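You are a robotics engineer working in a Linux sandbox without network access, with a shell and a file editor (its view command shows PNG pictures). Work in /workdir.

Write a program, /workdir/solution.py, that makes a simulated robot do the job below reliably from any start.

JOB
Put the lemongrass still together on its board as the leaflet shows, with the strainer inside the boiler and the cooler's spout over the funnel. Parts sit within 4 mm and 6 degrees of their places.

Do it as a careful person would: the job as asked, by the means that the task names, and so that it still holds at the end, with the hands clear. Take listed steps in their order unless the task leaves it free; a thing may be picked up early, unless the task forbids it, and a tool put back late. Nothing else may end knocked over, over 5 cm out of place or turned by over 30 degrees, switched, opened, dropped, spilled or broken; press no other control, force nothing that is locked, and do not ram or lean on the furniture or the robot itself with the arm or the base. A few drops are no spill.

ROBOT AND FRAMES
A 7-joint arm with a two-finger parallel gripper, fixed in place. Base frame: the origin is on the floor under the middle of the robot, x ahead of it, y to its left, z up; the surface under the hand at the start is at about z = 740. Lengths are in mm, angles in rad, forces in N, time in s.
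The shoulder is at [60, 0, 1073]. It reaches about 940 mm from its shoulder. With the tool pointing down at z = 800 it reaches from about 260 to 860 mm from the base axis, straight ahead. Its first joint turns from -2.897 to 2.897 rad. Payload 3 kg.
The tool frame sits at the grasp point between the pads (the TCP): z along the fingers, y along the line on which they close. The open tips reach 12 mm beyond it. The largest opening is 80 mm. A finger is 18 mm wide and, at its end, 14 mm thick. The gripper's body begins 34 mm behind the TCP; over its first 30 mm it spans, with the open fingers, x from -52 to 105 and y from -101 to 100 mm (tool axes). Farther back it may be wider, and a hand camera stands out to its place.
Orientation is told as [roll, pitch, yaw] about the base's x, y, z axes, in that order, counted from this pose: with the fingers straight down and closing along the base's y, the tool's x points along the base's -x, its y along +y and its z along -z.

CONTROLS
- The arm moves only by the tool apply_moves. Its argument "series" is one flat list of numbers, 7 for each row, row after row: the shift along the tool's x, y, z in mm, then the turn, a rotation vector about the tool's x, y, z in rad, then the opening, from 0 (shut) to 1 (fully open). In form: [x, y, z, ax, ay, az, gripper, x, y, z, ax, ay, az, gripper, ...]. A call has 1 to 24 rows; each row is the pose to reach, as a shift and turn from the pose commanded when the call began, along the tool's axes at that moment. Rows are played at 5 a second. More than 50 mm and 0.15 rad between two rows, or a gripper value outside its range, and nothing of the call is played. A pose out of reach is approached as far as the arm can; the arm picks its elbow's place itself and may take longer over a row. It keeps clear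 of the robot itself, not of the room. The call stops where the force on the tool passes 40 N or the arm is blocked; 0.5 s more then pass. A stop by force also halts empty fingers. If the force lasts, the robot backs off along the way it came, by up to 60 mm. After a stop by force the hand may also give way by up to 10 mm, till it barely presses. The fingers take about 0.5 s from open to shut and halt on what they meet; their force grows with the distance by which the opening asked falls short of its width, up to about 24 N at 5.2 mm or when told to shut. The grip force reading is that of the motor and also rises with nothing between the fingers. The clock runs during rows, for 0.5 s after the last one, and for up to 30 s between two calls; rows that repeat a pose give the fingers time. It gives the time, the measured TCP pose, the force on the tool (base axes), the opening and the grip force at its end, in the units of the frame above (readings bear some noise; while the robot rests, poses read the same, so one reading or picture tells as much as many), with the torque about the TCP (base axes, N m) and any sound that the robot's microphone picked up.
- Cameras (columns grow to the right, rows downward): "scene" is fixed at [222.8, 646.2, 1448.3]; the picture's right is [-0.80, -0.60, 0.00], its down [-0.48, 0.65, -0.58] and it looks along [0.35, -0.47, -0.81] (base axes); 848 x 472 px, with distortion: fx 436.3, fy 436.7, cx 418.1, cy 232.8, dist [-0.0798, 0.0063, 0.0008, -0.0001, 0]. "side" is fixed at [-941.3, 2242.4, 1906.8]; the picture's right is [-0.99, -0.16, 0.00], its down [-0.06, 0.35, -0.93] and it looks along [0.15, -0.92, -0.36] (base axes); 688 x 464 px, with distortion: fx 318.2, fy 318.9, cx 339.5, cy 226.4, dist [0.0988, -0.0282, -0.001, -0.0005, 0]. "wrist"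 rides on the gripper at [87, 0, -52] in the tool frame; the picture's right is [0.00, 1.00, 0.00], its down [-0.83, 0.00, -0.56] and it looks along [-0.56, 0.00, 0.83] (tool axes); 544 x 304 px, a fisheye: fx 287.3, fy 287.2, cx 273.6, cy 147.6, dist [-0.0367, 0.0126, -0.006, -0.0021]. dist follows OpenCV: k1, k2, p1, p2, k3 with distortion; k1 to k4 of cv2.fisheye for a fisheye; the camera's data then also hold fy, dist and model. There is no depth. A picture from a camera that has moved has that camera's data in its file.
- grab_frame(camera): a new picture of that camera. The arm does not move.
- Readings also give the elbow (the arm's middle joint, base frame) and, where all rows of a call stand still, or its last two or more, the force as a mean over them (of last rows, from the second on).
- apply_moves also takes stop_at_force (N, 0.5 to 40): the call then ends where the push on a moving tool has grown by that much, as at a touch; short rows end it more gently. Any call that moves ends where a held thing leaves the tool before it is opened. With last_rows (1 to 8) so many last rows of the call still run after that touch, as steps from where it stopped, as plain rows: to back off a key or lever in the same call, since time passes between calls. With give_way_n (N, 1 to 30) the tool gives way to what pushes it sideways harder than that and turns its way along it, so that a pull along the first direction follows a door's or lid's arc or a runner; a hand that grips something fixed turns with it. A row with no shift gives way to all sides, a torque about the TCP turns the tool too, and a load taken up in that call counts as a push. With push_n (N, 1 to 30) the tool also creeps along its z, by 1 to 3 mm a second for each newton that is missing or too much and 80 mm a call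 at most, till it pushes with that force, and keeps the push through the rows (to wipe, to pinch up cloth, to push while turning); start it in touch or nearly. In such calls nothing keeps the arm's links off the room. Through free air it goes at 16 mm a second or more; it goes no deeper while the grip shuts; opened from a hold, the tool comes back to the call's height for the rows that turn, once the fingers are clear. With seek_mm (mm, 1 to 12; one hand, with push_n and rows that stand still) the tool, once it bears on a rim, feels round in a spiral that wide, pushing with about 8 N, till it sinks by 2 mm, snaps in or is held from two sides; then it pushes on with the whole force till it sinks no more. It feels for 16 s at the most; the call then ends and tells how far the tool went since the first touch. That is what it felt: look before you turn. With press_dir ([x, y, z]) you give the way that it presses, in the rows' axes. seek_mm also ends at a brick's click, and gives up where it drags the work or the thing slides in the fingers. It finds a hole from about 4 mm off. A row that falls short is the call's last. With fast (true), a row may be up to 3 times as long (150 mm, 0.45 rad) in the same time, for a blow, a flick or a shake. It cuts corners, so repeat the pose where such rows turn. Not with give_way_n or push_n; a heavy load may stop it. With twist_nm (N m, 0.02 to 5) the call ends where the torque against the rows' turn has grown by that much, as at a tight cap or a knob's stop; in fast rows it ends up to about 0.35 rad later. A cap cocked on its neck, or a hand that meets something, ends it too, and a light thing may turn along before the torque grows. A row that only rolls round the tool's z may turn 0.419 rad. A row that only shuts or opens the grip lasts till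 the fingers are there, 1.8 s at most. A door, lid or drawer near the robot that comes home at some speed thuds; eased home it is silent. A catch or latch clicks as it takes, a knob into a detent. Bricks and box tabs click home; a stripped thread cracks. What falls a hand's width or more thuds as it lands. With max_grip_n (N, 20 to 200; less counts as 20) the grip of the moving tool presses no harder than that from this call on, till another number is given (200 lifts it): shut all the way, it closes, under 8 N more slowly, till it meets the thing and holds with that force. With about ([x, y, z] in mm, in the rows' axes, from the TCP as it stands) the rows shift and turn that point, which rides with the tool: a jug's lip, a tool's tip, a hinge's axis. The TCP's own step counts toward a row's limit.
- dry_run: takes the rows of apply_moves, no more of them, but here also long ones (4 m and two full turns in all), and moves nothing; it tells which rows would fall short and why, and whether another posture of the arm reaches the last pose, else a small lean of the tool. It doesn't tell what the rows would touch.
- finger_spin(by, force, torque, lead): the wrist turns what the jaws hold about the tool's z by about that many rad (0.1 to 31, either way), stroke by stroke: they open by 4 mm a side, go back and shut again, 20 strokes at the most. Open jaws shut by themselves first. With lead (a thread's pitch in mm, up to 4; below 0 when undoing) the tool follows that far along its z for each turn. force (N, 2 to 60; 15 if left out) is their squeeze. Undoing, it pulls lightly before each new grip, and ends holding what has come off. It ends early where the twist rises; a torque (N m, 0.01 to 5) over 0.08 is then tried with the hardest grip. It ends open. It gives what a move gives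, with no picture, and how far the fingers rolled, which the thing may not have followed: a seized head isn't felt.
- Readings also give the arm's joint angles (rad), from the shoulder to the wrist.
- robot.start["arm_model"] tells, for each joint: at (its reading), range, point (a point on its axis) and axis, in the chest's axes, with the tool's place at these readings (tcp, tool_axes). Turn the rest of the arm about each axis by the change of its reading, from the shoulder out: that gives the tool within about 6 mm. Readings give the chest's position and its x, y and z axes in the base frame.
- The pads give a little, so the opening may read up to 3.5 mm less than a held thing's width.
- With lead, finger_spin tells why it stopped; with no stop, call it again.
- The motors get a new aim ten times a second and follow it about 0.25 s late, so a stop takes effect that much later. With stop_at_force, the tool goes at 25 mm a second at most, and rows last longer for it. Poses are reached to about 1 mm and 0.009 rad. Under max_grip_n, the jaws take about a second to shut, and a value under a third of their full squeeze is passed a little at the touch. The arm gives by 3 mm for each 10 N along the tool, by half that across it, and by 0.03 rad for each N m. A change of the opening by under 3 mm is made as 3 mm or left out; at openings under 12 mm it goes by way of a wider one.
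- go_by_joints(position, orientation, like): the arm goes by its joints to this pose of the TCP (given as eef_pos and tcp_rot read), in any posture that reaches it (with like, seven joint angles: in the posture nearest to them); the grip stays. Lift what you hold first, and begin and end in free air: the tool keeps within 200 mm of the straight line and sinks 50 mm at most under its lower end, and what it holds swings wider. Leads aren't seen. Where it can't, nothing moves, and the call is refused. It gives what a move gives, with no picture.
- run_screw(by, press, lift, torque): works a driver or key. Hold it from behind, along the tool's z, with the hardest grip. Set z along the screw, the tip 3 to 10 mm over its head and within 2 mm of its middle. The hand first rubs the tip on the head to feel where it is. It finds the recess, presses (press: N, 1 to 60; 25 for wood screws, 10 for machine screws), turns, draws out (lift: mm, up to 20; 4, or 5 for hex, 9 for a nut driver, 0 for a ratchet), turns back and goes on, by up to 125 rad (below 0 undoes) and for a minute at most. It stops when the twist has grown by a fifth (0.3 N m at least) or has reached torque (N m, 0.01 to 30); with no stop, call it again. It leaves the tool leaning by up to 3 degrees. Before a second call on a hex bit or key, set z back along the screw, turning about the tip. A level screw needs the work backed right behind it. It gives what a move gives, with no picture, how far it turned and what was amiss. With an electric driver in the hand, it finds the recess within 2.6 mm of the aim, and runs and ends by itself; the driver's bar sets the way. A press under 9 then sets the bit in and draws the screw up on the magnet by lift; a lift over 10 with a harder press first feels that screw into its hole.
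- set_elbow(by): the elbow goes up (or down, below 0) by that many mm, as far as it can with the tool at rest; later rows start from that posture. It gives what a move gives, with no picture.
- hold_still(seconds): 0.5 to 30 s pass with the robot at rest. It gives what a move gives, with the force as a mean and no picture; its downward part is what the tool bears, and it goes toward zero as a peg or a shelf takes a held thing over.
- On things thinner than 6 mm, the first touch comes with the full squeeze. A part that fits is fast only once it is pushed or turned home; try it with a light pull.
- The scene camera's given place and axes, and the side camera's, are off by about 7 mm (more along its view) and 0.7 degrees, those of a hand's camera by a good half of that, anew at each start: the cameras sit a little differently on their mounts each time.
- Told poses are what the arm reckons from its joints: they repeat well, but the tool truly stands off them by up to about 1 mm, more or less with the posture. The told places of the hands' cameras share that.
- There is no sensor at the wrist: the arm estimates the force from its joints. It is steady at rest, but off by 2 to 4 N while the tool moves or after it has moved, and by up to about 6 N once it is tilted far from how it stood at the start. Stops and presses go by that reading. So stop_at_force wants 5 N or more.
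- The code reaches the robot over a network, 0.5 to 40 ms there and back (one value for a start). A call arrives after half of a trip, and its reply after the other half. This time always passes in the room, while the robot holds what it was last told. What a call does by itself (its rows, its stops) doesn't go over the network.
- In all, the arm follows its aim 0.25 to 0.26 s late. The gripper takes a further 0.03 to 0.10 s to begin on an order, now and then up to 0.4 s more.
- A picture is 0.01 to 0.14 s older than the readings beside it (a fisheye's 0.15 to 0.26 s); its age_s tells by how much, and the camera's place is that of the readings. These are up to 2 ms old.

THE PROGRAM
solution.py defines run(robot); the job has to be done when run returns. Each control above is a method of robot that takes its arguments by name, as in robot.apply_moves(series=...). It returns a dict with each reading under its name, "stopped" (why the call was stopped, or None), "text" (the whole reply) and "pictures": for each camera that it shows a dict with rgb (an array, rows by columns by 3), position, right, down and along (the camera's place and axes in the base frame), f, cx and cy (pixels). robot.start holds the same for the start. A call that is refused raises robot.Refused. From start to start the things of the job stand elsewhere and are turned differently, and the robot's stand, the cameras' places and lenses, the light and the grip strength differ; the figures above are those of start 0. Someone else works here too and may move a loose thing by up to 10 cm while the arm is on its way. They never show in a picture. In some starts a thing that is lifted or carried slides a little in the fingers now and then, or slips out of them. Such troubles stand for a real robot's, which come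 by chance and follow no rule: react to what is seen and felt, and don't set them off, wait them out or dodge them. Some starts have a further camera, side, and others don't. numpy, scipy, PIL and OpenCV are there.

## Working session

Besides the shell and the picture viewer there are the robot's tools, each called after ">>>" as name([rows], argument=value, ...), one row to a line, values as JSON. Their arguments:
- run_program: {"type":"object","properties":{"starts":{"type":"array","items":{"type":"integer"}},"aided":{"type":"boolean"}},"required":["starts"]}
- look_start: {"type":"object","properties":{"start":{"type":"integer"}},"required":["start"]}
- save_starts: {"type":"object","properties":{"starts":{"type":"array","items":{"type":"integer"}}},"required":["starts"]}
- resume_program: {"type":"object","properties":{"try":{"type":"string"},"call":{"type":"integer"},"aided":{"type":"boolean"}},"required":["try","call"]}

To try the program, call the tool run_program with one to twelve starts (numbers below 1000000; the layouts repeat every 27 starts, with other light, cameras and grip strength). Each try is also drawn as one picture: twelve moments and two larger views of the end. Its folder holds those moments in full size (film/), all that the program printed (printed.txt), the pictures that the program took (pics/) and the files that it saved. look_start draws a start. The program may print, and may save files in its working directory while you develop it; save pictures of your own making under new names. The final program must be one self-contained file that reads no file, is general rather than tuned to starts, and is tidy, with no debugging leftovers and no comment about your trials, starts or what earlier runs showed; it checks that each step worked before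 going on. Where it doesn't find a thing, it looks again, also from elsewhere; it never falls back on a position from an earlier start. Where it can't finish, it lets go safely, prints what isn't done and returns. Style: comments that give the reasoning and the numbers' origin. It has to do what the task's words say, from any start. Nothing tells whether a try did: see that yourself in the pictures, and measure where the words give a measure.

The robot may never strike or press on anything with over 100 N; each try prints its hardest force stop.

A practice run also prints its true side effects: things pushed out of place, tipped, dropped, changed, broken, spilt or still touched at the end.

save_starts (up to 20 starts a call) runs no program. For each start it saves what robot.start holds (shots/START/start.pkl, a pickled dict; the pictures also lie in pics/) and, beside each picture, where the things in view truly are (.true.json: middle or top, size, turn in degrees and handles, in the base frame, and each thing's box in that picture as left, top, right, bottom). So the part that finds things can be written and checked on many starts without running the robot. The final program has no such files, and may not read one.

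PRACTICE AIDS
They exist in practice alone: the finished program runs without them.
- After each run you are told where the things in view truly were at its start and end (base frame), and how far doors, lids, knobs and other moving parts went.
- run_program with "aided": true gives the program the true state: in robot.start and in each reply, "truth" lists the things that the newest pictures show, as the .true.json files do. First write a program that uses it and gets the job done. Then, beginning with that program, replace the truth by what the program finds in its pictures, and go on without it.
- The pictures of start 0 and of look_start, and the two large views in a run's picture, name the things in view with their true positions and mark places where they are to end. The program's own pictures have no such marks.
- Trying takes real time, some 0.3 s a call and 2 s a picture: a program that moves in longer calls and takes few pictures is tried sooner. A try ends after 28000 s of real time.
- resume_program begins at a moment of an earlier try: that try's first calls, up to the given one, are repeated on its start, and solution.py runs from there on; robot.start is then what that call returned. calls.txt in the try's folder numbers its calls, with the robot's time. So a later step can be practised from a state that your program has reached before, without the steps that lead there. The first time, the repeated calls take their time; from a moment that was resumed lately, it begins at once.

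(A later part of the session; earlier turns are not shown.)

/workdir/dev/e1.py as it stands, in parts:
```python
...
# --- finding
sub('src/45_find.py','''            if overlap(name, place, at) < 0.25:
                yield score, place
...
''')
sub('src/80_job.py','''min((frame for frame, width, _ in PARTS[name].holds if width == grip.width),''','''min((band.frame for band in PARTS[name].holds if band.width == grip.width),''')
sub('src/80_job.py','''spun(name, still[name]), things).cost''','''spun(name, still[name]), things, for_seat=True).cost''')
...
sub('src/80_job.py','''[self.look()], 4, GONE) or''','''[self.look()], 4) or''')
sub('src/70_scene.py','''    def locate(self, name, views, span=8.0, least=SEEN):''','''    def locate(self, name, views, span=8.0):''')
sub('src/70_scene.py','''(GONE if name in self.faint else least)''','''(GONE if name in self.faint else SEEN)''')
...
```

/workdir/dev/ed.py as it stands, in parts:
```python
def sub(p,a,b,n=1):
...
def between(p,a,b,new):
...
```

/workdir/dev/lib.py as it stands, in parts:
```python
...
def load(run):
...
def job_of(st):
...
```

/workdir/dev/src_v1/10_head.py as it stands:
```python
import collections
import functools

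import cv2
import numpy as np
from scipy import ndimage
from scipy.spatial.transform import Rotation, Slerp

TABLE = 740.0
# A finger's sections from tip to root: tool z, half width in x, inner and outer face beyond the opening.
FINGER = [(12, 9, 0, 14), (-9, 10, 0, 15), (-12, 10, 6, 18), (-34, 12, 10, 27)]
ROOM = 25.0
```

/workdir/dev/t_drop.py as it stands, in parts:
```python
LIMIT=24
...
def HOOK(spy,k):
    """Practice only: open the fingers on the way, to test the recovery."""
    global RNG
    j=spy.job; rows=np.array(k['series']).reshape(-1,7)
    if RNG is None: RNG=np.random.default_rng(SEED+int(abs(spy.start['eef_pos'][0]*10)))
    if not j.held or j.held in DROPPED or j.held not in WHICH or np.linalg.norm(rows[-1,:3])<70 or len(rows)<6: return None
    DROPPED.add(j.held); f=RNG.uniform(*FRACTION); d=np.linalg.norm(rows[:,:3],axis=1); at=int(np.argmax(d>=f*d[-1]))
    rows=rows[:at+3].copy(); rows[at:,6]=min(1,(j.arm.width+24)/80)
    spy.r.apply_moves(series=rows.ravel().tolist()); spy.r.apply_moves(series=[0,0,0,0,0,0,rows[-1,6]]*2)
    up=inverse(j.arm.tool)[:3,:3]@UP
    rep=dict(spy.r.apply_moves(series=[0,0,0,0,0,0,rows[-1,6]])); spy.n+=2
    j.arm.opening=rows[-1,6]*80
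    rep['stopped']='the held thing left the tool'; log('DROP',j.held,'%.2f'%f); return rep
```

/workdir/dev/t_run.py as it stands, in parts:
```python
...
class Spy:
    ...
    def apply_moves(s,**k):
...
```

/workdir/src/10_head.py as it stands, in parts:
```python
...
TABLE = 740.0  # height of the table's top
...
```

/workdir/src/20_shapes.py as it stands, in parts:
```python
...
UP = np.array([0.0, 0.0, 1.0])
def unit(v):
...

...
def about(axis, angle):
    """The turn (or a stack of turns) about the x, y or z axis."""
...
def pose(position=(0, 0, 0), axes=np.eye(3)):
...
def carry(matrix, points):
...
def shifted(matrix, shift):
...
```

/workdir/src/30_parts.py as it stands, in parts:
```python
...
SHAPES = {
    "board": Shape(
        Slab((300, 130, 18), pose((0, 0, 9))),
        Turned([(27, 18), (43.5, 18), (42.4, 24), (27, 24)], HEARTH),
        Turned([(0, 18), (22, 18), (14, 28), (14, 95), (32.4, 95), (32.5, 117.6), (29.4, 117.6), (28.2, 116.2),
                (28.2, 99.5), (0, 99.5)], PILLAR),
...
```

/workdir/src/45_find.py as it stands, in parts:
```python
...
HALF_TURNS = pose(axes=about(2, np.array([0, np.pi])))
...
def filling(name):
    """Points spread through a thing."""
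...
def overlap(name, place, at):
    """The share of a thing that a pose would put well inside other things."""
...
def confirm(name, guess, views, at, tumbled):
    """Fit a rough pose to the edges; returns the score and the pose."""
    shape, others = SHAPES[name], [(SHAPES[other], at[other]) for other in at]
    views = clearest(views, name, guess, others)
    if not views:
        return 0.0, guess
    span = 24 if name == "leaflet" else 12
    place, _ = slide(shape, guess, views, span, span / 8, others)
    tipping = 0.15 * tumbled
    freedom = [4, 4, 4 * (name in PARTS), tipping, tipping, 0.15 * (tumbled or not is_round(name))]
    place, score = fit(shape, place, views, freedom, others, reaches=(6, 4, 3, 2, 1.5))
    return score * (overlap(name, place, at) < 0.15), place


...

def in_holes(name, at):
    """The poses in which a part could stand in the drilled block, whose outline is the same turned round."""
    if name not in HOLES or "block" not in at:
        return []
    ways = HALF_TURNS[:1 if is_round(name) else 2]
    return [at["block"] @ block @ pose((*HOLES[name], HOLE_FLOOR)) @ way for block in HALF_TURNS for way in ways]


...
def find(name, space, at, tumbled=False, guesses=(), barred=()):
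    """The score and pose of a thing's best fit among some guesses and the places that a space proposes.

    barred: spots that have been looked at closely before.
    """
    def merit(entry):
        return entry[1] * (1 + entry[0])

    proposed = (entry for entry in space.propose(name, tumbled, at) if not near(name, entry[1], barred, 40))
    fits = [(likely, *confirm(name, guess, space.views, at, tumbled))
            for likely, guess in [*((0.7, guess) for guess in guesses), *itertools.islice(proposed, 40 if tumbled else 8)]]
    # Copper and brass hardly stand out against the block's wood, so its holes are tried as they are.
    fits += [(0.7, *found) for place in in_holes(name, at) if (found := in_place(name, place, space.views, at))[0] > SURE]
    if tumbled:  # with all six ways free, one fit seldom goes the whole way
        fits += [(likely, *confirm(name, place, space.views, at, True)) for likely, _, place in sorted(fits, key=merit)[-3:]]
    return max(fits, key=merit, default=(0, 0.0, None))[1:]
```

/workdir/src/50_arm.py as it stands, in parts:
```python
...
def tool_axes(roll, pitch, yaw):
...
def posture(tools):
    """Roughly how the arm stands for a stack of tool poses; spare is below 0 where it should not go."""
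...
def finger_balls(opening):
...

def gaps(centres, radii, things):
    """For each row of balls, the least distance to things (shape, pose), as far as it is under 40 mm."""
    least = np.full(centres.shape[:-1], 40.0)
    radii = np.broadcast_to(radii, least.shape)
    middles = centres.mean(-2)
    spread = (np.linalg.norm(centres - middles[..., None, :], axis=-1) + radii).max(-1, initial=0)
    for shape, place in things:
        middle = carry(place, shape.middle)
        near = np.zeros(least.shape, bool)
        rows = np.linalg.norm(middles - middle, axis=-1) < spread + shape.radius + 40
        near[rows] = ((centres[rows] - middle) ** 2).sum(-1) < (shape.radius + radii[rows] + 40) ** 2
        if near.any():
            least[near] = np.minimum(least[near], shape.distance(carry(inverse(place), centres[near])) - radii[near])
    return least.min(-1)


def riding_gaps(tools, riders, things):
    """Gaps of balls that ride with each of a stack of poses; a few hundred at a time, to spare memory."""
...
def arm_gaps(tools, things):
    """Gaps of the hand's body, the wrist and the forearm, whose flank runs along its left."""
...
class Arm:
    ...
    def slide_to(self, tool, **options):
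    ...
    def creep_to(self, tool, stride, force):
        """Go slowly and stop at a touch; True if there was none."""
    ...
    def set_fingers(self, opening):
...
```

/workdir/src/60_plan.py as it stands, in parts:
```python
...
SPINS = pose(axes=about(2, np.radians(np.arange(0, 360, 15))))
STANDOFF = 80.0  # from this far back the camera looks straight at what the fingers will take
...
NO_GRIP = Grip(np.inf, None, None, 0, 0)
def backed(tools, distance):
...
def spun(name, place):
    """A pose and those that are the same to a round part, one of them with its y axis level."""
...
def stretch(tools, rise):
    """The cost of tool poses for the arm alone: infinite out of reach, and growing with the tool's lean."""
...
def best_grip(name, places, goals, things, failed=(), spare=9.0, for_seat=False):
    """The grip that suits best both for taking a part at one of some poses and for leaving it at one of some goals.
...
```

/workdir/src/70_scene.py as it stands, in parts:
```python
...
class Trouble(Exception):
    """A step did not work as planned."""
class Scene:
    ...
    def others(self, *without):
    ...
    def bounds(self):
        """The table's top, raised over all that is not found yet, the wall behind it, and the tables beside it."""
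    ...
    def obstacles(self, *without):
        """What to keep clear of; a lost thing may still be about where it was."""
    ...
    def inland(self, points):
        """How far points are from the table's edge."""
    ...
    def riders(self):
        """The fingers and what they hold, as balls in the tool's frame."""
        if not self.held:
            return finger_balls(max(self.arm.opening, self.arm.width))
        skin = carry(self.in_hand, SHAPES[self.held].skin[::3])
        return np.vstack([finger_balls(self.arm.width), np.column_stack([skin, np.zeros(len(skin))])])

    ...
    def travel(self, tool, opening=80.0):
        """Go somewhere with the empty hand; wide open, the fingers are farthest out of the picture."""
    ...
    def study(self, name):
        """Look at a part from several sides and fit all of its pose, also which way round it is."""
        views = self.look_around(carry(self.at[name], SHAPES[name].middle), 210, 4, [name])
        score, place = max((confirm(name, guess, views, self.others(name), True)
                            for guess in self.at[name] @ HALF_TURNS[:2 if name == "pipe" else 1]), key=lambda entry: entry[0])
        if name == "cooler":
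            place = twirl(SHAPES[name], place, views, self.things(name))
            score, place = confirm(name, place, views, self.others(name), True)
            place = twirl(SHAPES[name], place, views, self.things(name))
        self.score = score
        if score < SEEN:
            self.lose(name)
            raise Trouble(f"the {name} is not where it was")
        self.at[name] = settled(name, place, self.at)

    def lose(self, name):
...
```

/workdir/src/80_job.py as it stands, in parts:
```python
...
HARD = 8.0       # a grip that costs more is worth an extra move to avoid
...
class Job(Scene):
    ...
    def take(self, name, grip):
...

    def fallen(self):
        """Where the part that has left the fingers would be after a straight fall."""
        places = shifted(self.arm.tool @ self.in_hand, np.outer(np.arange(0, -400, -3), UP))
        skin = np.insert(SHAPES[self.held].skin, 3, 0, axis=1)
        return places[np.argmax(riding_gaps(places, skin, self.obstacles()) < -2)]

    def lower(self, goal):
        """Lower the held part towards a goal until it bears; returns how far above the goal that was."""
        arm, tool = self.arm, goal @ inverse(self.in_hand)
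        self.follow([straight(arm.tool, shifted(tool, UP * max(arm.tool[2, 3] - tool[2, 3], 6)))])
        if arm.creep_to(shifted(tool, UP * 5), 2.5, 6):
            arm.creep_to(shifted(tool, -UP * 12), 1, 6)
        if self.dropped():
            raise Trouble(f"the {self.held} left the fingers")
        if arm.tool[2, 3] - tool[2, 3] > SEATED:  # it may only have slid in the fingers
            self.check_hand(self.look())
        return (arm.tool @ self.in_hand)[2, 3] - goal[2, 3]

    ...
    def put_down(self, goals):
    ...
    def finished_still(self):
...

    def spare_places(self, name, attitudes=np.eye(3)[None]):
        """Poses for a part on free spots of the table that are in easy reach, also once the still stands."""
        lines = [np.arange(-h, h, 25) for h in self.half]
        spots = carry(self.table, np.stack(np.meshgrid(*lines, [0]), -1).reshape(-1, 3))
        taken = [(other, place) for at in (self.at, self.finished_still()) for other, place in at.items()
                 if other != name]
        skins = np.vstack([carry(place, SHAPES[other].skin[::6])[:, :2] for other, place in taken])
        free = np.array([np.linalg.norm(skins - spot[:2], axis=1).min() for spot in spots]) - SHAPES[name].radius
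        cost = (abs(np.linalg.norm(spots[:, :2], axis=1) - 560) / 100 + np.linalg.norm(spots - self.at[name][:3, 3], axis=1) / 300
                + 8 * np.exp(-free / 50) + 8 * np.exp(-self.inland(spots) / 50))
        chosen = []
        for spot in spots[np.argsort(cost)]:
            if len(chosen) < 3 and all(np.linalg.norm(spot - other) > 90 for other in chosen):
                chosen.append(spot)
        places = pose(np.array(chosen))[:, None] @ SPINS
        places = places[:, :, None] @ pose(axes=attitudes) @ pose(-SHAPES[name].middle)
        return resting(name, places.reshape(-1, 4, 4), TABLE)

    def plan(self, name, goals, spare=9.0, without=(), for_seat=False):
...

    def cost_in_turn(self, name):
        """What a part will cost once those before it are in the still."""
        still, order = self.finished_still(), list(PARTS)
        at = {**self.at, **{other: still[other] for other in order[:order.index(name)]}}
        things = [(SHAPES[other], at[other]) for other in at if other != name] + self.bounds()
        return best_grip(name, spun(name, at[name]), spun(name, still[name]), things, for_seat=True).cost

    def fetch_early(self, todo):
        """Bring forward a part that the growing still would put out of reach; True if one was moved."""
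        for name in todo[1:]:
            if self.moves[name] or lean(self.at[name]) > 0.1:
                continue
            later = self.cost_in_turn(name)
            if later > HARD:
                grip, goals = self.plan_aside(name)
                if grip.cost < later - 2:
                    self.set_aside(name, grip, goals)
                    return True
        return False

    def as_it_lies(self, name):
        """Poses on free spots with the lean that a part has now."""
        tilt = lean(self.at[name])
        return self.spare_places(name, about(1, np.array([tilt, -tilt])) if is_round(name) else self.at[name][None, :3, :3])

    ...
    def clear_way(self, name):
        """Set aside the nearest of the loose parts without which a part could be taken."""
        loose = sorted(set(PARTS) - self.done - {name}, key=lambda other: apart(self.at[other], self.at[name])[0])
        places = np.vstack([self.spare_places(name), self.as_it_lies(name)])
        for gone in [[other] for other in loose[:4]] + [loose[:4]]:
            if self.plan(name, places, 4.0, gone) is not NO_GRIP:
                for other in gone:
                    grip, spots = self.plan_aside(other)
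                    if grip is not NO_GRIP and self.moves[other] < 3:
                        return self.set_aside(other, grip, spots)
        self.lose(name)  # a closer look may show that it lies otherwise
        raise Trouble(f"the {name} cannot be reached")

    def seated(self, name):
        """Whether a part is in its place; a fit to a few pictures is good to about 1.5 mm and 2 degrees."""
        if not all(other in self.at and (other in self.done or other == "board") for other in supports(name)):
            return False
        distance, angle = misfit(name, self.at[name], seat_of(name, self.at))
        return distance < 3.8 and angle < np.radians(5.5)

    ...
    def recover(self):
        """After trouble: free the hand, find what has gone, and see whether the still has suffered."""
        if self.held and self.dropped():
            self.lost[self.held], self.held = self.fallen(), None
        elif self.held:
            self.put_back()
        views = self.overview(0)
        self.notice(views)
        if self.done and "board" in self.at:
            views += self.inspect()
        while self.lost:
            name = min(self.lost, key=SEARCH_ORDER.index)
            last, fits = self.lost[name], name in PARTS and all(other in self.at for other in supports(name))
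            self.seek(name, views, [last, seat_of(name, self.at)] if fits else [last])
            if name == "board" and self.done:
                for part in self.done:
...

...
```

```bash
cd /workdir/dev; cat > e.py <<'EOF'
from ed import *
sub('src/45_find.py','''    return score * (overlap(name, place, at) < 0.15), place
''','''    return score * (overlap(name, place, at) < 0.15 and carry(place, shape.skin)[:, 2].min() > TABLE - 5), place
''')
sub('src/45_find.py','''def in_holes(name, at):''','''def lookalikes(name, place):
    """Other poses of a part that share much of a pose's outline: end over end about its widest band."""
    points = filling(name)
    waist = np.average(points[:, 2], weights=(points[:, :2] ** 2).sum(1))
    flipped = place @ pose((0, 0, 2 * waist), about(0, np.pi))
    return [flipped, place @ HALF_TURNS[1], flipped @ HALF_TURNS[1]] if name == "pipe" else [flipped]


def in_holes(name, at):''')
sub('src/45_find.py','''        fits += [(likely, *confirm(name, place, space.views, at, True)) for likely, _, place in sorted(fits, key=merit)[-3:]]
''','''        fits += [(likely, *confirm(name, guess, space.views, at, True)) for likely, _, place in sorted(fits, key=merit)[-3:]
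                 for guess in (place, *lookalikes(name, place))]
''')
sub('src/70_scene.py','''                            for guess in self.at[name] @ HALF_TURNS[:2 if name == "pipe" else 1]), key=lambda entry: entry[0])''',
'''                            for guess in (self.at[name], *lookalikes(name, self.at[name]))), key=lambda entry: entry[0])''')
between('src/80_job.py','    def fallen(self):','    def lower(self','''    def shed(self):
        """Give up a part that has slipped.  The fingers may have caught a thinner piece of it; then it is set down."""
        arm, things = self.arm, self.obstacles()
        tools = shifted(arm.tool, np.outer(np.arange(0, -400, -3), UP))
        landing = np.argmax(riding_gaps(tools @ self.in_hand, skin_balls(self.held), things) < -2)
        self.lost[self.held], self.held = tools[landing] @ self.in_hand, None
        arm.set_fingers(0)
        if arm.width > 1.5:
            tight = np.minimum(arm_gaps(tools, things), riding_gaps(tools, finger_balls(self.grip.opening), things)) < 2
            arm.creep_to(tools[min(landing, max(np.argmax(tight) - 1, 0))], 2, 6)
            arm.set_fingers(self.grip.opening)
            arm.slide_to(tools[0], stride=10)

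''')
sub('src/80_job.py','''            self.lost[self.held], self.held = self.fallen(), None
''','''            self.shed()
''')
sub('src/50_arm.py','''def gaps(centres''','''def skin_balls(name):
    return np.insert(SHAPES[name].skin[::3], 3, 0, axis=1)


def gaps(centres''')
between('src/80_job.py','    def spare_places(','        chosen = []','''    def awkwardness(self, name, spots):
        """How badly spots on the table suit a part: out of easy reach, near its edge, or near a thing or the finished still."""
        taken = [(other, place) for at in (self.at, self.finished_still()) for other, place in at.items()
                 if other != name]
        skins = np.vstack([carry(place, SHAPES[other].skin[::6])[:, :2] for other, place in taken])
        free = np.array([np.linalg.norm(skins - spot[:2], axis=1).min() for spot in spots]) - SHAPES[name].radius
        return (abs(np.linalg.norm(spots[:, :2], axis=1) - 560) / 100
                + 8 * np.exp(-free / 50) + 8 * np.exp(-self.inland(spots) / 50))

    def spare_places(self, name, attitudes=np.eye(3)[None]):
        """Poses for a part on three free spots of the table."""
        lines = [np.arange(-h, h, 25) for h in self.half]
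        spots = carry(self.table, np.stack(np.meshgrid(*lines, [0]), -1).reshape(-1, 3))
        cost = self.awkwardness(name, spots) + np.linalg.norm(spots - self.at[name][:3, 3], axis=1) / 300
''')
between('src/80_job.py','    def cost_in_turn(','    def as_it_lies','''    def fetch_early(self, todo):
        """Bring forward a part that the growing still would put out of reach; True if one was moved."""
        still = self.finished_still()
        for turn, name in enumerate(todo):
            at = {**self.others(name), **{other: still[other] for other in todo[:turn]}}
            later = [(SHAPES[other], at[other]) for other in at] + self.bounds()
            places = spun(name, self.at[name])
            if turn and self.moves[name] < 4 and best_grip(name, places, spun(name, still[name]), later, for_seat=True).cost > HARD:
                goals = self.as_it_lies(name)
                grip = self.plan(name, goals)
                if grip.cost + 2 < best_grip(name, places, goals, later, self.failed).cost:
                    self.take(name, grip)
                    self.put_down(goals)
                    return True
        return False

''')
between('src/80_job.py','''        self.lose(name)  # a closer look''','    def seated','''        self.nudge(name)

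    def nudge(self, name):
        """Sweep a part that cannot be taken towards open table with the shut fingers."""
        place, things = self.at[name], self.obstacles(name)
        middle = carry(place, filling(name).mean(0))
        level = carry(place, SHAPES[name].skin)[:, 2].min()
        strokes = [stroke for way in SPINS[:, :3, 0] if (stroke := self.stroke(name, middle, level, way, things))]
        self.lose(name)  # if nothing else, a closer look may show that it lies otherwise
        if not strokes:
            raise Trouble(f"the {name} cannot be reached")
        _, start, end = min(strokes, key=lambda stroke: stroke[0])
        self.travel(backed(start, STANDOFF), 0.0)
        if self.arm.creep_to(start, 4, 8):
            self.arm.creep_to(end, 3, 8)
        self.arm.slide_to(backed(self.arm.tool, STANDOFF), stride=10)
        raise Trouble(f"the {name} had to be pushed clear")

    def stroke(self, name, middle, level, way, things):
        """The cost and the end poses of the best push of a part in one direction; None if there is none."""
        place, fingers = self.at[name], finger_balls(0)
        shifts = np.outer(np.arange(0, 101, 10), way)
        room = riding_gaps(shifted(place, shifts + 3 * UP), skin_balls(name), self.things(name))
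        shifts = shifts[np.minimum.accumulate(room) > min(room[0], 3) - 1]
        offsets = carry(place, SHAPES[name].skin) - middle
        behind = (offsets @ -way)[abs(offsets @ np.cross(UP, way)) < 15].max() + 22  # the tips are 18 by 28 mm
        pitch, yaw = (a.ravel() for a in np.meshgrid(np.radians([0, 15, -15, 30, 45]), np.radians(np.arange(0, 360, 15))))
        axes = tool_axes(0 * pitch, pitch, yaw)
        starts = pose(middle - behind * way - 8 * axes[:, :, 2], axes)
        starts[:, 2, 3] = level + 4 - (axes[:, 2] @ fingers[:, :3].T).min(1)
        cost, best = stretch(starts, 0), (np.inf,)
        for tools in starts, backed(starts, STANDOFF / 3), backed(starts, STANDOFF):
            among = things + [(SHAPES[name], place)]
            cost[np.minimum(arm_gaps(tools, among) - 3, riding_gaps(tools, fingers, among)) < 2] = np.inf
        gains = self.awkwardness(name, middle + shifts) - self.awkwardness(name, middle[None])
        for shift, gain in zip(shifts[1:], gains[1:]):
            ends = shifted(starts, shift + 10 * way)
            for tools in ends, backed(ends, STANDOFF / 2):
                fair = np.isfinite(cost)
                tight = np.minimum(arm_gaps(tools[fair], things) - 3, riding_gaps(tools[fair], fingers, things)) < 2
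                cost[fair] += np.where(tight | (posture(tools[fair]).spare < 0), np.inf, 0)
            k = cost.argmin()
            total = gain + cost[k] / 4 + self.moves[name] * 0
            if np.linalg.norm(shift) > 25 and total < best[0]:
                best = total, starts[k], ends[k]
        return best if np.isfinite(best[0]) else None

''')
sub('src/80_job.py',' + self.moves[name] * 0','')
sub('src/70_scene.py','''        skin = carry(self.in_hand, SHAPES[self.held].skin[::3])
''','''        skin = carry(self.in_hand, skin_balls(self.held)[:, :3])
''')
sub('dev/t_drop.py',"rep=dict(spy.r.apply_moves(series=[0,0,0,0,0,0,rows[-1,6]])); spy.n+=2\n    j.arm.opening=rows[-1,6]*80\n","rep=dict(spy.r.apply_moves(series=[0,0,0,0,0,0,0])); spy.n+=2\n")
EOF
python3 e.py; cat > t_nudge.py <<'EOF'
from lib import *
import time
H=pickle.load(open('hard0.pkl','rb'))+pickle.load(open('hard1.pkl','rb'))
for i,(st,n,at,done,ok) in enumerate(H):
    if ok!='NO' or i%2!=int(sys.argv[1]): continue
    j=job_of(st); j.at=at; j.done=done; out=[]; t=time.time()
    for k in range(4):
        p=at[n]; mid=carry(p,filling(n).mean(0)); th=j.obstacles(n)
        S=[s for w in SPINS[:,:3,0] if (s:=j.stroke(n,mid,TABLE,w,th))]
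        if not S: out.append('none'); break
        c,a,b=min(S,key=lambda s:s[0]); d=(b-a)[:3,3]; d=d-10*unit(d); at[n]=shifted(p,d); out.append('%d:%.1f/%d'%(len(S),c,np.linalg.norm(d)))
        if j.plan(n,j.as_it_lies(n),4.0) is not NO_GRIP: out.append('OK'); break
    print(i,st,n[:5],*out,'%.0fs'%(time.time()-t),flush=True)
EOF
(OMP_NUM_THREADS=1 timeout 570 python3 t_nudge.py 0 & OMP_NUM_THREADS=1 timeout 570 python3 t_nudge.py 1; wait) | sort -n
```

```text
0 0 bottl 19:-1.8/90 OK 3s
1 0 therm none 2s
2 2 bottl 5:-2.8/100 OK 5s
4 2 pipe none 3s
5 4 funne 2:-1.6/30 2:0.8/30 none 9s
6 4 funne 3:-4.8/100 OK 2s
7 4 therm none 3s
8 4 therm none 3s
9 12 funne 7:-2.8/80 OK 4s
10 12 coole 7:-2.7/100 OK 10s
11 12 therm 2:0.5/30 OK 5s
12 14 therm 7:-2.0/80 OK 3s
13 22 pipe 1:-1.7/30 none 9s
14 24 funne 11:-2.3/100 OK 3s
15 26 funne none 2s
16 1 funne none 2s
17 1 funne none 2s
19 5 funne 3:-0.5/90 5:-2.9/100 OK 11s
20 5 pipe none 3s
21 9 bottl 1:-0.4/50 6:-1.7/40 15:-1.0/90 10:-0.9/50 OK 17s
22 13 funne 3:-2.5/70 4:-1.4/30 3:0.0/30 3:0.3/30 14s
23 13 therm 6:-1.8/30 OK 4s
25 19 funne 1:-2.2/100 OK 4s
26 19 funne 3:-1.8/100 10:-2.8/100 OK 9s
27 19 therm none 2s
28 19 therm none 3s
29 25 pipe 1:-7.7/30 1:-4.7/30 OK 11s
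```

```bash
cd /workdir && ls && wc -l src/*.py dev/t_run.py && cat dev/build.sh && cat src/10_head.py src/20_shapes.py src/30_parts.py
```

```text
dev
pics
runs
shots
solution.py
src
start0
viz
    19 src/10_head.py
   235 src/20_shapes.py
    95 src/30_parts.py
   226 src/40_vision.py
   227 src/45_find.py
   202 src/50_arm.py
   167 src/60_plan.py
   286 src/70_scene.py
   397 src/80_job.py
    82 dev/t_run.py
  1936 total
#!/bin/bash
# usage: build.sh [extra dev files]  -> solution.py
cd /workdir; cat src/*.py "$@" > solution.py; python3 -c "import ast;ast.parse(open('solution.py').read())" && wc -l solution.py
"""Put the lemongrass still together on its board.

The wrist camera finds every thing by fitting its known shape to the edges in a few pictures.
Each part is taken, carried low over the table, lined up with its seat in one picture that
shows both, and lowered until it bears.  Whatever has moved or fallen is sought and taken anew.
"""

import collections
import functools
import itertools

import cv2
import numpy as np
from scipy import ndimage
from scipy.spatial.transform import Rotation, Slerp

TABLE = 740.0  # height of the table's top
# A finger's sections from tip to root: tool z, half width in x, inner and outer face beyond the opening.
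FINGER = [(12, 9, 0, 14), (-9, 10, 0, 15), (-12, 10, 6, 18), (-34, 12, 10, 27)]

# ----------------------------------------------------------------------------
# Geometry.  A pose is a 4 x 4 matrix; lengths are in mm.
# ----------------------------------------------------------------------------

UP = np.array([0.0, 0.0, 1.0])


def unit(v):
    return v / (np.linalg.norm(v, axis=-1, keepdims=True) + 1e-12)


def dot(first, second):
    return (first * second).sum(-1)


def turn(vector):
    return Rotation.from_rotvec(vector).as_matrix()


def about(axis, angle):
    """The turn (or a stack of turns) about the x, y or z axis."""
    return turn(np.multiply.outer(angle, np.eye(3)[axis]))


def pose(position=(0, 0, 0), axes=np.eye(3)):
    matrix = np.zeros(np.broadcast_shapes(np.shape(position)[:-1], np.shape(axes)[:-2]) + (4, 4))
    matrix[..., :3, :3], matrix[..., :3, 3], matrix[..., 3, 3] = axes, position, 1.0
    return matrix


def upright(x, y, z, yaw=0.0):
    return pose((x, y, z), about(2, yaw))


def inverse(matrix):
    return pose(-matrix[:3, :3].T @ matrix[:3, 3], matrix[:3, :3].T)


def carry(matrix, points):
    return np.asarray(points, float) @ matrix[:3, :3].T + matrix[:3, 3]


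def shifted(matrix, shift):
    return pose(matrix[..., :3, 3] + shift, matrix[..., :3, :3])


def apart(first, second):
    """Distance and angle between poses."""
    trace = (first[..., :3, :3] * second[..., :3, :3]).sum((-2, -1))
    return np.linalg.norm(first[..., :3, 3] - second[..., :3, 3], axis=-1), np.arccos(np.clip((trace - 1) / 2, -1, 1))


def heading(matrix):
    return np.arctan2(matrix[1, 0], matrix[0, 0])


def lean(matrix):
    return np.arccos(np.clip(matrix[..., 2, 2], -1, 1))


def wrap(angle):
    return (angle + np.pi) % (2 * np.pi) - np.pi


def to_segments(points, starts, ends):
    """Distance from each point to the nearest of some line segments."""
    along = ends - starts
    offset = points[..., None, :] - starts
    share = np.clip((offset * along).sum(-1) / (along * along).sum(-1), 0, 1)
    return np.linalg.norm(offset - share[..., None] * along, axis=-1).min(-1)


# Each solid tells how far points are from it (negative inside) and which
# edges, as points with their directions, an eye at some place could see.

class Turned:
    """A solid of revolution; its outline (radius, height) runs up the outside."""

    CELL, BORDER = 0.5, 12.0
    CREASE = np.radians(42)  # gentler bends are shaded smoothly and show no line

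    def __init__(self, outline, at=0.0):
        self.outline = np.array(outline, float)
        self.at = np.array([at, 0.0, 0.0])
        self.step = np.roll(self.outline, -1, 0) - self.outline
        self.normal = unit(self.step[:, ::-1] * [1, -1])
        before = np.roll(self.step, 1, 0)
        self.bend = wrap(np.arctan2(*self.step.T[::-1]) - np.arctan2(*before.T[::-1]))
        self.low = np.array([0.0, self.outline[:, 1].min() - self.BORDER])
        self.high = self.outline.max(0) + self.BORDER
        grid = np.stack(np.meshgrid(*(np.arange(a, b + 1, self.CELL) for a, b in zip(self.low, self.high)),
                                    indexing="ij"), -1)
        walls = (self.outline[:, 0] > 0) | (self.step[:, 0] != 0)
        starts, ends = self.outline[walls], (self.outline + self.step)[walls]
        r, z = grid[..., :1], grid[..., 1:] + 1e-6
        crossing = starts[:, 0] + (z - starts[:, 1]) * (ends - starts)[:, 0] / ((ends - starts)[:, 1] + 1e-9)
        inside = (((starts[:, 1] > z) != (ends[:, 1] > z)) & (r < crossing)).sum(-1) % 2
        self.table = to_segments(grid, starts, ends) * (1 - 2 * inside)

    def distance(self, points):
        local = points - self.at
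        flat = np.stack([np.hypot(local[..., 0], local[..., 1]), local[..., 2]], -1)
        near = np.clip(flat, self.low, self.high)
        cell = np.rint((near - self.low) / self.CELL).astype(int)
        return np.hypot(*np.moveaxis(flat - near, -1, 0)) + self.table[cell[..., 0], cell[..., 1]]

    def edges(self, eye, spacing):
        x, y, height = eye - self.at
        away, bearing = np.hypot(x, y) + 1e-6, np.arctan2(y, x)
        points, directions = [], []
        for k, (r, z) in enumerate(self.outline):
            if r > 0:  # the circle through this corner: a crease, or part of the silhouette
                angle = bearing + np.linspace(0, 2 * np.pi, max(10, int(2 * np.pi * r / spacing)), endpoint=False)
                sight = np.stack([away * np.cos(angle - bearing) - r, np.full(len(angle), height - z)], -1)
                faces = sight @ self.normal[[k - 1, k]].T > 0
                shown = faces.any(1) if abs(self.bend[k]) > self.CREASE else faces[:, 0] != faces[:, 1]
                angle = angle[shown if self.bend[k] > 0 else shown & faces.all(1)]
                points.append(np.stack([r * np.cos(angle), r * np.sin(angle), np.full(len(angle), z)], -1))
                directions.append(np.stack([-np.sin(angle), np.cos(angle), 0 * angle], -1))
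            out, up = self.normal[k]
            grazing = (out * r + up * (z - height)) / (out * away) if out > 0.05 else 2
            if abs(grazing) < 1:  # the two lines along which the eye grazes this wall
                count = max(1, int(np.linalg.norm(self.step[k]) / spacing))
                line = self.outline[k] + (np.arange(count)[:, None] + 0.5) / count * self.step[k]
                for angle in bearing + np.arccos(grazing) * np.array([-1, 1]):
                    axes = np.array([[np.cos(angle), np.sin(angle), 0], UP])
                    points.append(line @ axes)
                    directions.append(np.tile(unit(self.step[k]) @ axes, (count, 1)))
        return np.vstack(points) + self.at, np.vstack(directions)


class Tube:
    """A round bar along a line of points (x, z) in the part's middle plane."""

    def __init__(self, line, radius):
        self.line, self.radius = np.insert(np.array(line, float), 1, 0.0, axis=1), radius

    def distance(self, points):
        return to_segments(points, self.line[:-1], self.line[1:]) - self.radius

    def edges(self, eye, spacing):
        middles, directions = along_lines(self.line[:-1], self.line[1:], spacing)
        side = self.radius * unit(np.cross(directions, middles - eye))
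        points, tangents = [middles + side, middles - side], [directions, directions]
        angle = np.linspace(0, 2 * np.pi, max(8, int(2 * np.pi * self.radius / spacing)), endpoint=False)
        for k, corner in enumerate(self.line):
            bend = 0 < k < len(self.line) - 1
            if bend or corner[2] == 0:  # the outside of a bend, or an end that it stands on
                axis = unit(corner - eye) if bend else UP
                ring = turn(np.outer(angle, axis)) @ unit(np.cross(axis, (1, 0.01, 0)))
                if bend:
                    ring = ring[(ring @ (self.line[[k - 1, k + 1]] - corner).T < 0).all(1)]
                points.append(corner + self.radius * ring)
                tangents.append(np.cross(axis, ring))
        return np.vstack(points), np.vstack(tangents)


class Slab:
    """A box of the given size about a pose."""

    def __init__(self, size, place):
        self.half, self.place = np.array(size) / 2, place

    def distance(self, points):
        beyond = np.abs(carry(inverse(self.place), points)) - self.half
        return np.linalg.norm(np.maximum(beyond, 0), axis=-1) + np.minimum(beyond.max(-1), 0)

    def edges(self, eye, spacing):
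        top = self.half * [[-1, -1, 1], [1, -1, 1], [1, 1, 1], [-1, 1, 1]]
        corners = carry(self.place, np.vstack([top, top * [1, 1, -1]]))
        return along_lines(corners, corners[[1, 2, 3, 0, 5, 6, 7, 4]], 2 * spacing)


class Backing(Slab):
    """Room that is taken up, though no edges of it show."""

    def edges(self, eye, spacing):
        return np.zeros((2, 0, 3))


def along_lines(starts, ends, spacing):
    points, directions = [], []
    for start, end in zip(starts, ends):
        count = max(1, int(np.linalg.norm(end - start) / spacing))
        points.append(start + (np.arange(count)[:, None] + 0.5) / count * (end - start))
        directions.append(np.tile(unit(end - start), (count, 1)))
    return np.vstack(points), np.vstack(directions)


class Shape:
    """Solids in a thing's own frame, whose origin is at its foot."""

    error = 0.5  # mm by which an outline may be off

    def __init__(self, *solids):
        self.solids = solids
        eyes = 500 * np.array([[1, 0, 0], [-1, 0, 0], [0, 1, 0], [0, -1, 0], [0.1, 0, 1], [0.1, 0, -1]])
        self.skin = np.vstack([solid.edges(eye, 8.0)[0] for solid in solids for eye in eyes])
        self.middle = (self.skin.min(0) + self.skin.max(0)) / 2
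        self.radius = np.linalg.norm(self.skin - self.middle, axis=1).max()

    def distance(self, points):
        return np.min([solid.distance(points) for solid in self.solids], axis=0)

    def hides(self, points, eye, slack=0.5):
        """Which of the points this shape hides from the eye (all in its own frame)."""
        way = unit(eye - points)
        nearest = ((self.middle - points) * way).sum(1)
        passes = np.linalg.norm(points + nearest[:, None] * way - self.middle, axis=1) < self.radius
        gone = np.maximum(1.5, nearest - self.radius)
        end = np.minimum(nearest + self.radius, np.linalg.norm(eye - points, axis=1))
        hidden = np.zeros(len(points), bool)
        active = np.flatnonzero(passes & (gone < end))
        while len(active):  # each ray strides on by the room that it has
            room = self.distance(points[active] + gone[active, None] * way[active])
            hidden[active] = room < -slack
            gone[active] += np.maximum(room, 1.5)
            active = active[~hidden[active] & (gone[active] < end[active])]
        return hidden

    def edges(self, eye, spacing):
        points, directions = (np.vstack(part) for part in zip(*(s.edges(eye, spacing) for s in self.solids)))
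        shown = ~self.hides(points, eye)
        return points[shown], directions[shown]


class Beyond:
    """All that lies behind a pose's x-y plane: the table under its top, or a wall."""

    middle, radius = np.zeros(3), np.inf

    @staticmethod
    def distance(points):
        return points[..., 2]

# ----------------------------------------------------------------------------
# The kit.  Outlines are (radius, height), measured on the parts from pictures.
# ----------------------------------------------------------------------------

HEARTH, PILLAR, COASTER = -85.0, 40.0, 112.0  # along the board: steel ring, cooler's cup, brass ring
LEG, SOCKET = 62.5, -40.7                     # along the pipe: its legs, the thermometer's socket
HOLE_FLOOR = 4.0                              # the drilled block's holes end this far above the table
HOLES = {"pipe": (0, 40), "thermometer": (40, -35), "funnel": (-40, -35)}  # where on the block they are
SHEET = pose((0, -29, 133), about(0, np.radians(63)))  # the leaflet leans back on a prop

SHAPES = {
    "board": Shape(
        Slab((300, 130, 18), pose((0, 0, 9))),
        Turned([(27, 18), (43.5, 18), (42.4, 24), (27, 24)], HEARTH),
        Turned([(0, 18), (22, 18), (14, 28), (14, 95), (32.4, 95), (32.5, 117.6), (29.4, 117.6), (28.2, 116.2),
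                (28.2, 99.5), (0, 99.5)], PILLAR),
        Turned([(21.5, 18), (25, 18), (25, 23), (21.5, 23)], COASTER)),
    "lamp": Shape(Turned([(0, 0), (24.7, 0), (24.8, 20.3), (19, 23.6), (9, 23.6), (9, 28.5), (3, 28.5), (3, 35), (0, 35)])),
    "stand": Shape(Turned([(45, 0), (48, 0), (48, 48), (45, 48)])),
    "boiler": Shape(Turned([(0, 0), (40.8, 0), (52.3, 11.5), (56, 27.8), (51.3, 43.3), (45, 50), (30, 57.6), (34, 57.6),
                            (34, 61.6), (27.6, 61.6), (27.5, 80), (24.5, 80), (24.5, 3), (0, 3)])),
    "strainer": Shape(Turned([(0, 0), (20, 0), (22.5, 3), (22.5, 39.5), (27, 39.5), (27, 42), (6, 42), (6, 62),
                              (0, 62)])),
    "dome": Shape(Turned([(0, 0), (33, 0), (32.6, 19), (38.5, 26.8), (41.2, 38), (37.4, 48.5), (26.4, 56.5), (12, 62.8),
                          (12, 82), (8.5, 82), (6.7, 80), (6.7, 66), (0, 66)])),
    "bottle": Shape(Turned([(0, 0), (19.5, 0), (19.5, 32.7), (17, 37.6), (14, 39.7), (9.3, 40.7), (9.5, 58), (6.4, 58),
                            (5.5, 56.5), (5.5, 30), (0, 30)])),
    "funnel": Shape(Turned([(0, 0), (3.6, 0), (3.6, 13), (20, 28), (20, 37), (16.8, 37), (16.8, 28), (6.5, 18),
                            (0, 18)])),
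    "cooler": Shape(Turned([(0, 0), (26.8, 0), (26.8, 84), (24, 88.5), (12, 88.5), (12, 103), (8.5, 103), (6.8, 101),
                            (6.8, 88), (0, 88)]),
                    Tube([(26, 13), (68, 11), (72, 5)], 2.5)),
    "pipe": Shape(Tube([(-LEG, 0), (-LEG, 31.4), (-60, 37.4), (-54, 40), (54, 34.5), (60, 32), (LEG, 26), (LEG, 0)], 5.7),
                  Turned([(0, 34.5), (8, 34.5), (8, 58.4), (4.8, 58.4), (3.8, 57), (3.8, 44), (0, 44)], SOCKET)),
    "thermometer": Shape(Turned([(0, 0), (2.6, 0), (2.6, 20), (18, 20), (18, 32), (0, 32)])),
    "block": Shape(Slab((190, 130, 17), pose((0, 0, 8.5)))),
    "leaflet": Shape(Slab((420, 297, 2), SHEET), Backing((410, 290, 180), SHEET @ pose((0, 0, -92)))),
}


# Where the fingers may take a part: a short round band's frame, its width, what it costs extra,
# and whether the part is then held exactly enough to be put in.
Hold = collections.namedtuple("Hold", "frame width worse exact")


def hold(height, width, worse=0.0, x=0.0, y=0.0, tilt=0.0, exact=True):
    return Hold(pose((x, y, height), about(1, tilt)), width, worse, exact)


# on: what the part rests on.  seat: where its foot is in that thing's frame.
# rim: how far above its seat it stands if it (or the cooler's spout) lands on the seat's edge.
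# rise: how far above its seat it is clear of all that it enters, with some 12 mm to spare.
# round: whether any turn about its axis is as good.
Part = collections.namedtuple("Part", "on seat rim rise round holds")
PARTS = {  # in the leaflet's order
    "lamp": Part("board", (HEARTH, 0, 18), 6, 20, True, [hold(15, 49.5)]),
    "stand": Part("board", (HEARTH, 0, 18), 6, 48, True, [hold(40, 3, y=46.5), hold(40, 3, y=-46.5)]),
    "boiler": Part("stand", (0, 0, 41), 7, 22, True, [hold(72, 55)]),
    "strainer": Part("boiler", (0, 0, 40), 40, 53, True, [hold(53, 12), hold(25, 45, 2)]),
    "dome": Part("boiler", (0, 0, 62), 18, 53, True, [hold(73.5, 24), hold(10, 65.5, 2)]),
    "bottle": Part("board", (COASTER, 0, 18), 5, 20, True, [hold(52, 19), hold(26, 39, 2)]),
    "funnel": Part("bottle", (0, 0, 43), 15, 28, True, [hold(33, 40), hold(6, 7.2, 2)]),
    "cooler": Part("board", (PILLAR, 0, 100), 6, 30, False, [hold(74, 53.6), hold(96.5, 24, 2), hold(50, 53.6, 2)]),
    # The pads line the pipe's tube up; held by its socket, each degree would put the far leg 1.8 mm off.
    "pipe": Part("dome", (LEG, 0, 68), 14, 27, False,
                 [hold(37.2, 11.4, tilt=np.pi / 2), hold(56.5, 16, 2, x=SOCKET, exact=False)]),
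    "thermometer": Part("pipe", (SOCKET, 0, 46), 12, 25, True, [hold(26, 36), hold(9, 5.2, 2)]),
}
# The part that has to come off before this one can go in or out.
UNDER = {"lamp": "stand", "stand": "boiler", "boiler": "strainer", "strainer": "dome", "dome": "pipe",
         "bottle": "funnel", "funnel": "cooler", "cooler": "pipe", "pipe": "thermometer"}


def is_round(name):
    return name in PARTS and PARTS[name].round


def supports(name):
    return ("dome", "cooler") if name == "pipe" else (PARTS[name].on,)


def seat_of(name, at):
    """Where a part belongs, given where the things under it are."""
    part = PARTS[name]
    if name == "pipe":  # its legs share out whatever the two necks are off
        dome, cooler = carry(at["dome"], (0, 0, part.seat[2])), carry(at["cooler"], (0, 0, 89))
        return upright(*(dome + cooler) / 2, np.arctan2(*(cooler - dome)[1::-1]))
    return upright(*carry(at[part.on], part.seat), heading(at["board"]))


def misfit(name, place, goal):
    """Distance and angle between two poses of a part, leaving aside a round part's spin."""
    distance, angle = apart(place, goal)
    return distance, lean(inverse(goal) @ place) if is_round(name) else angle
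```

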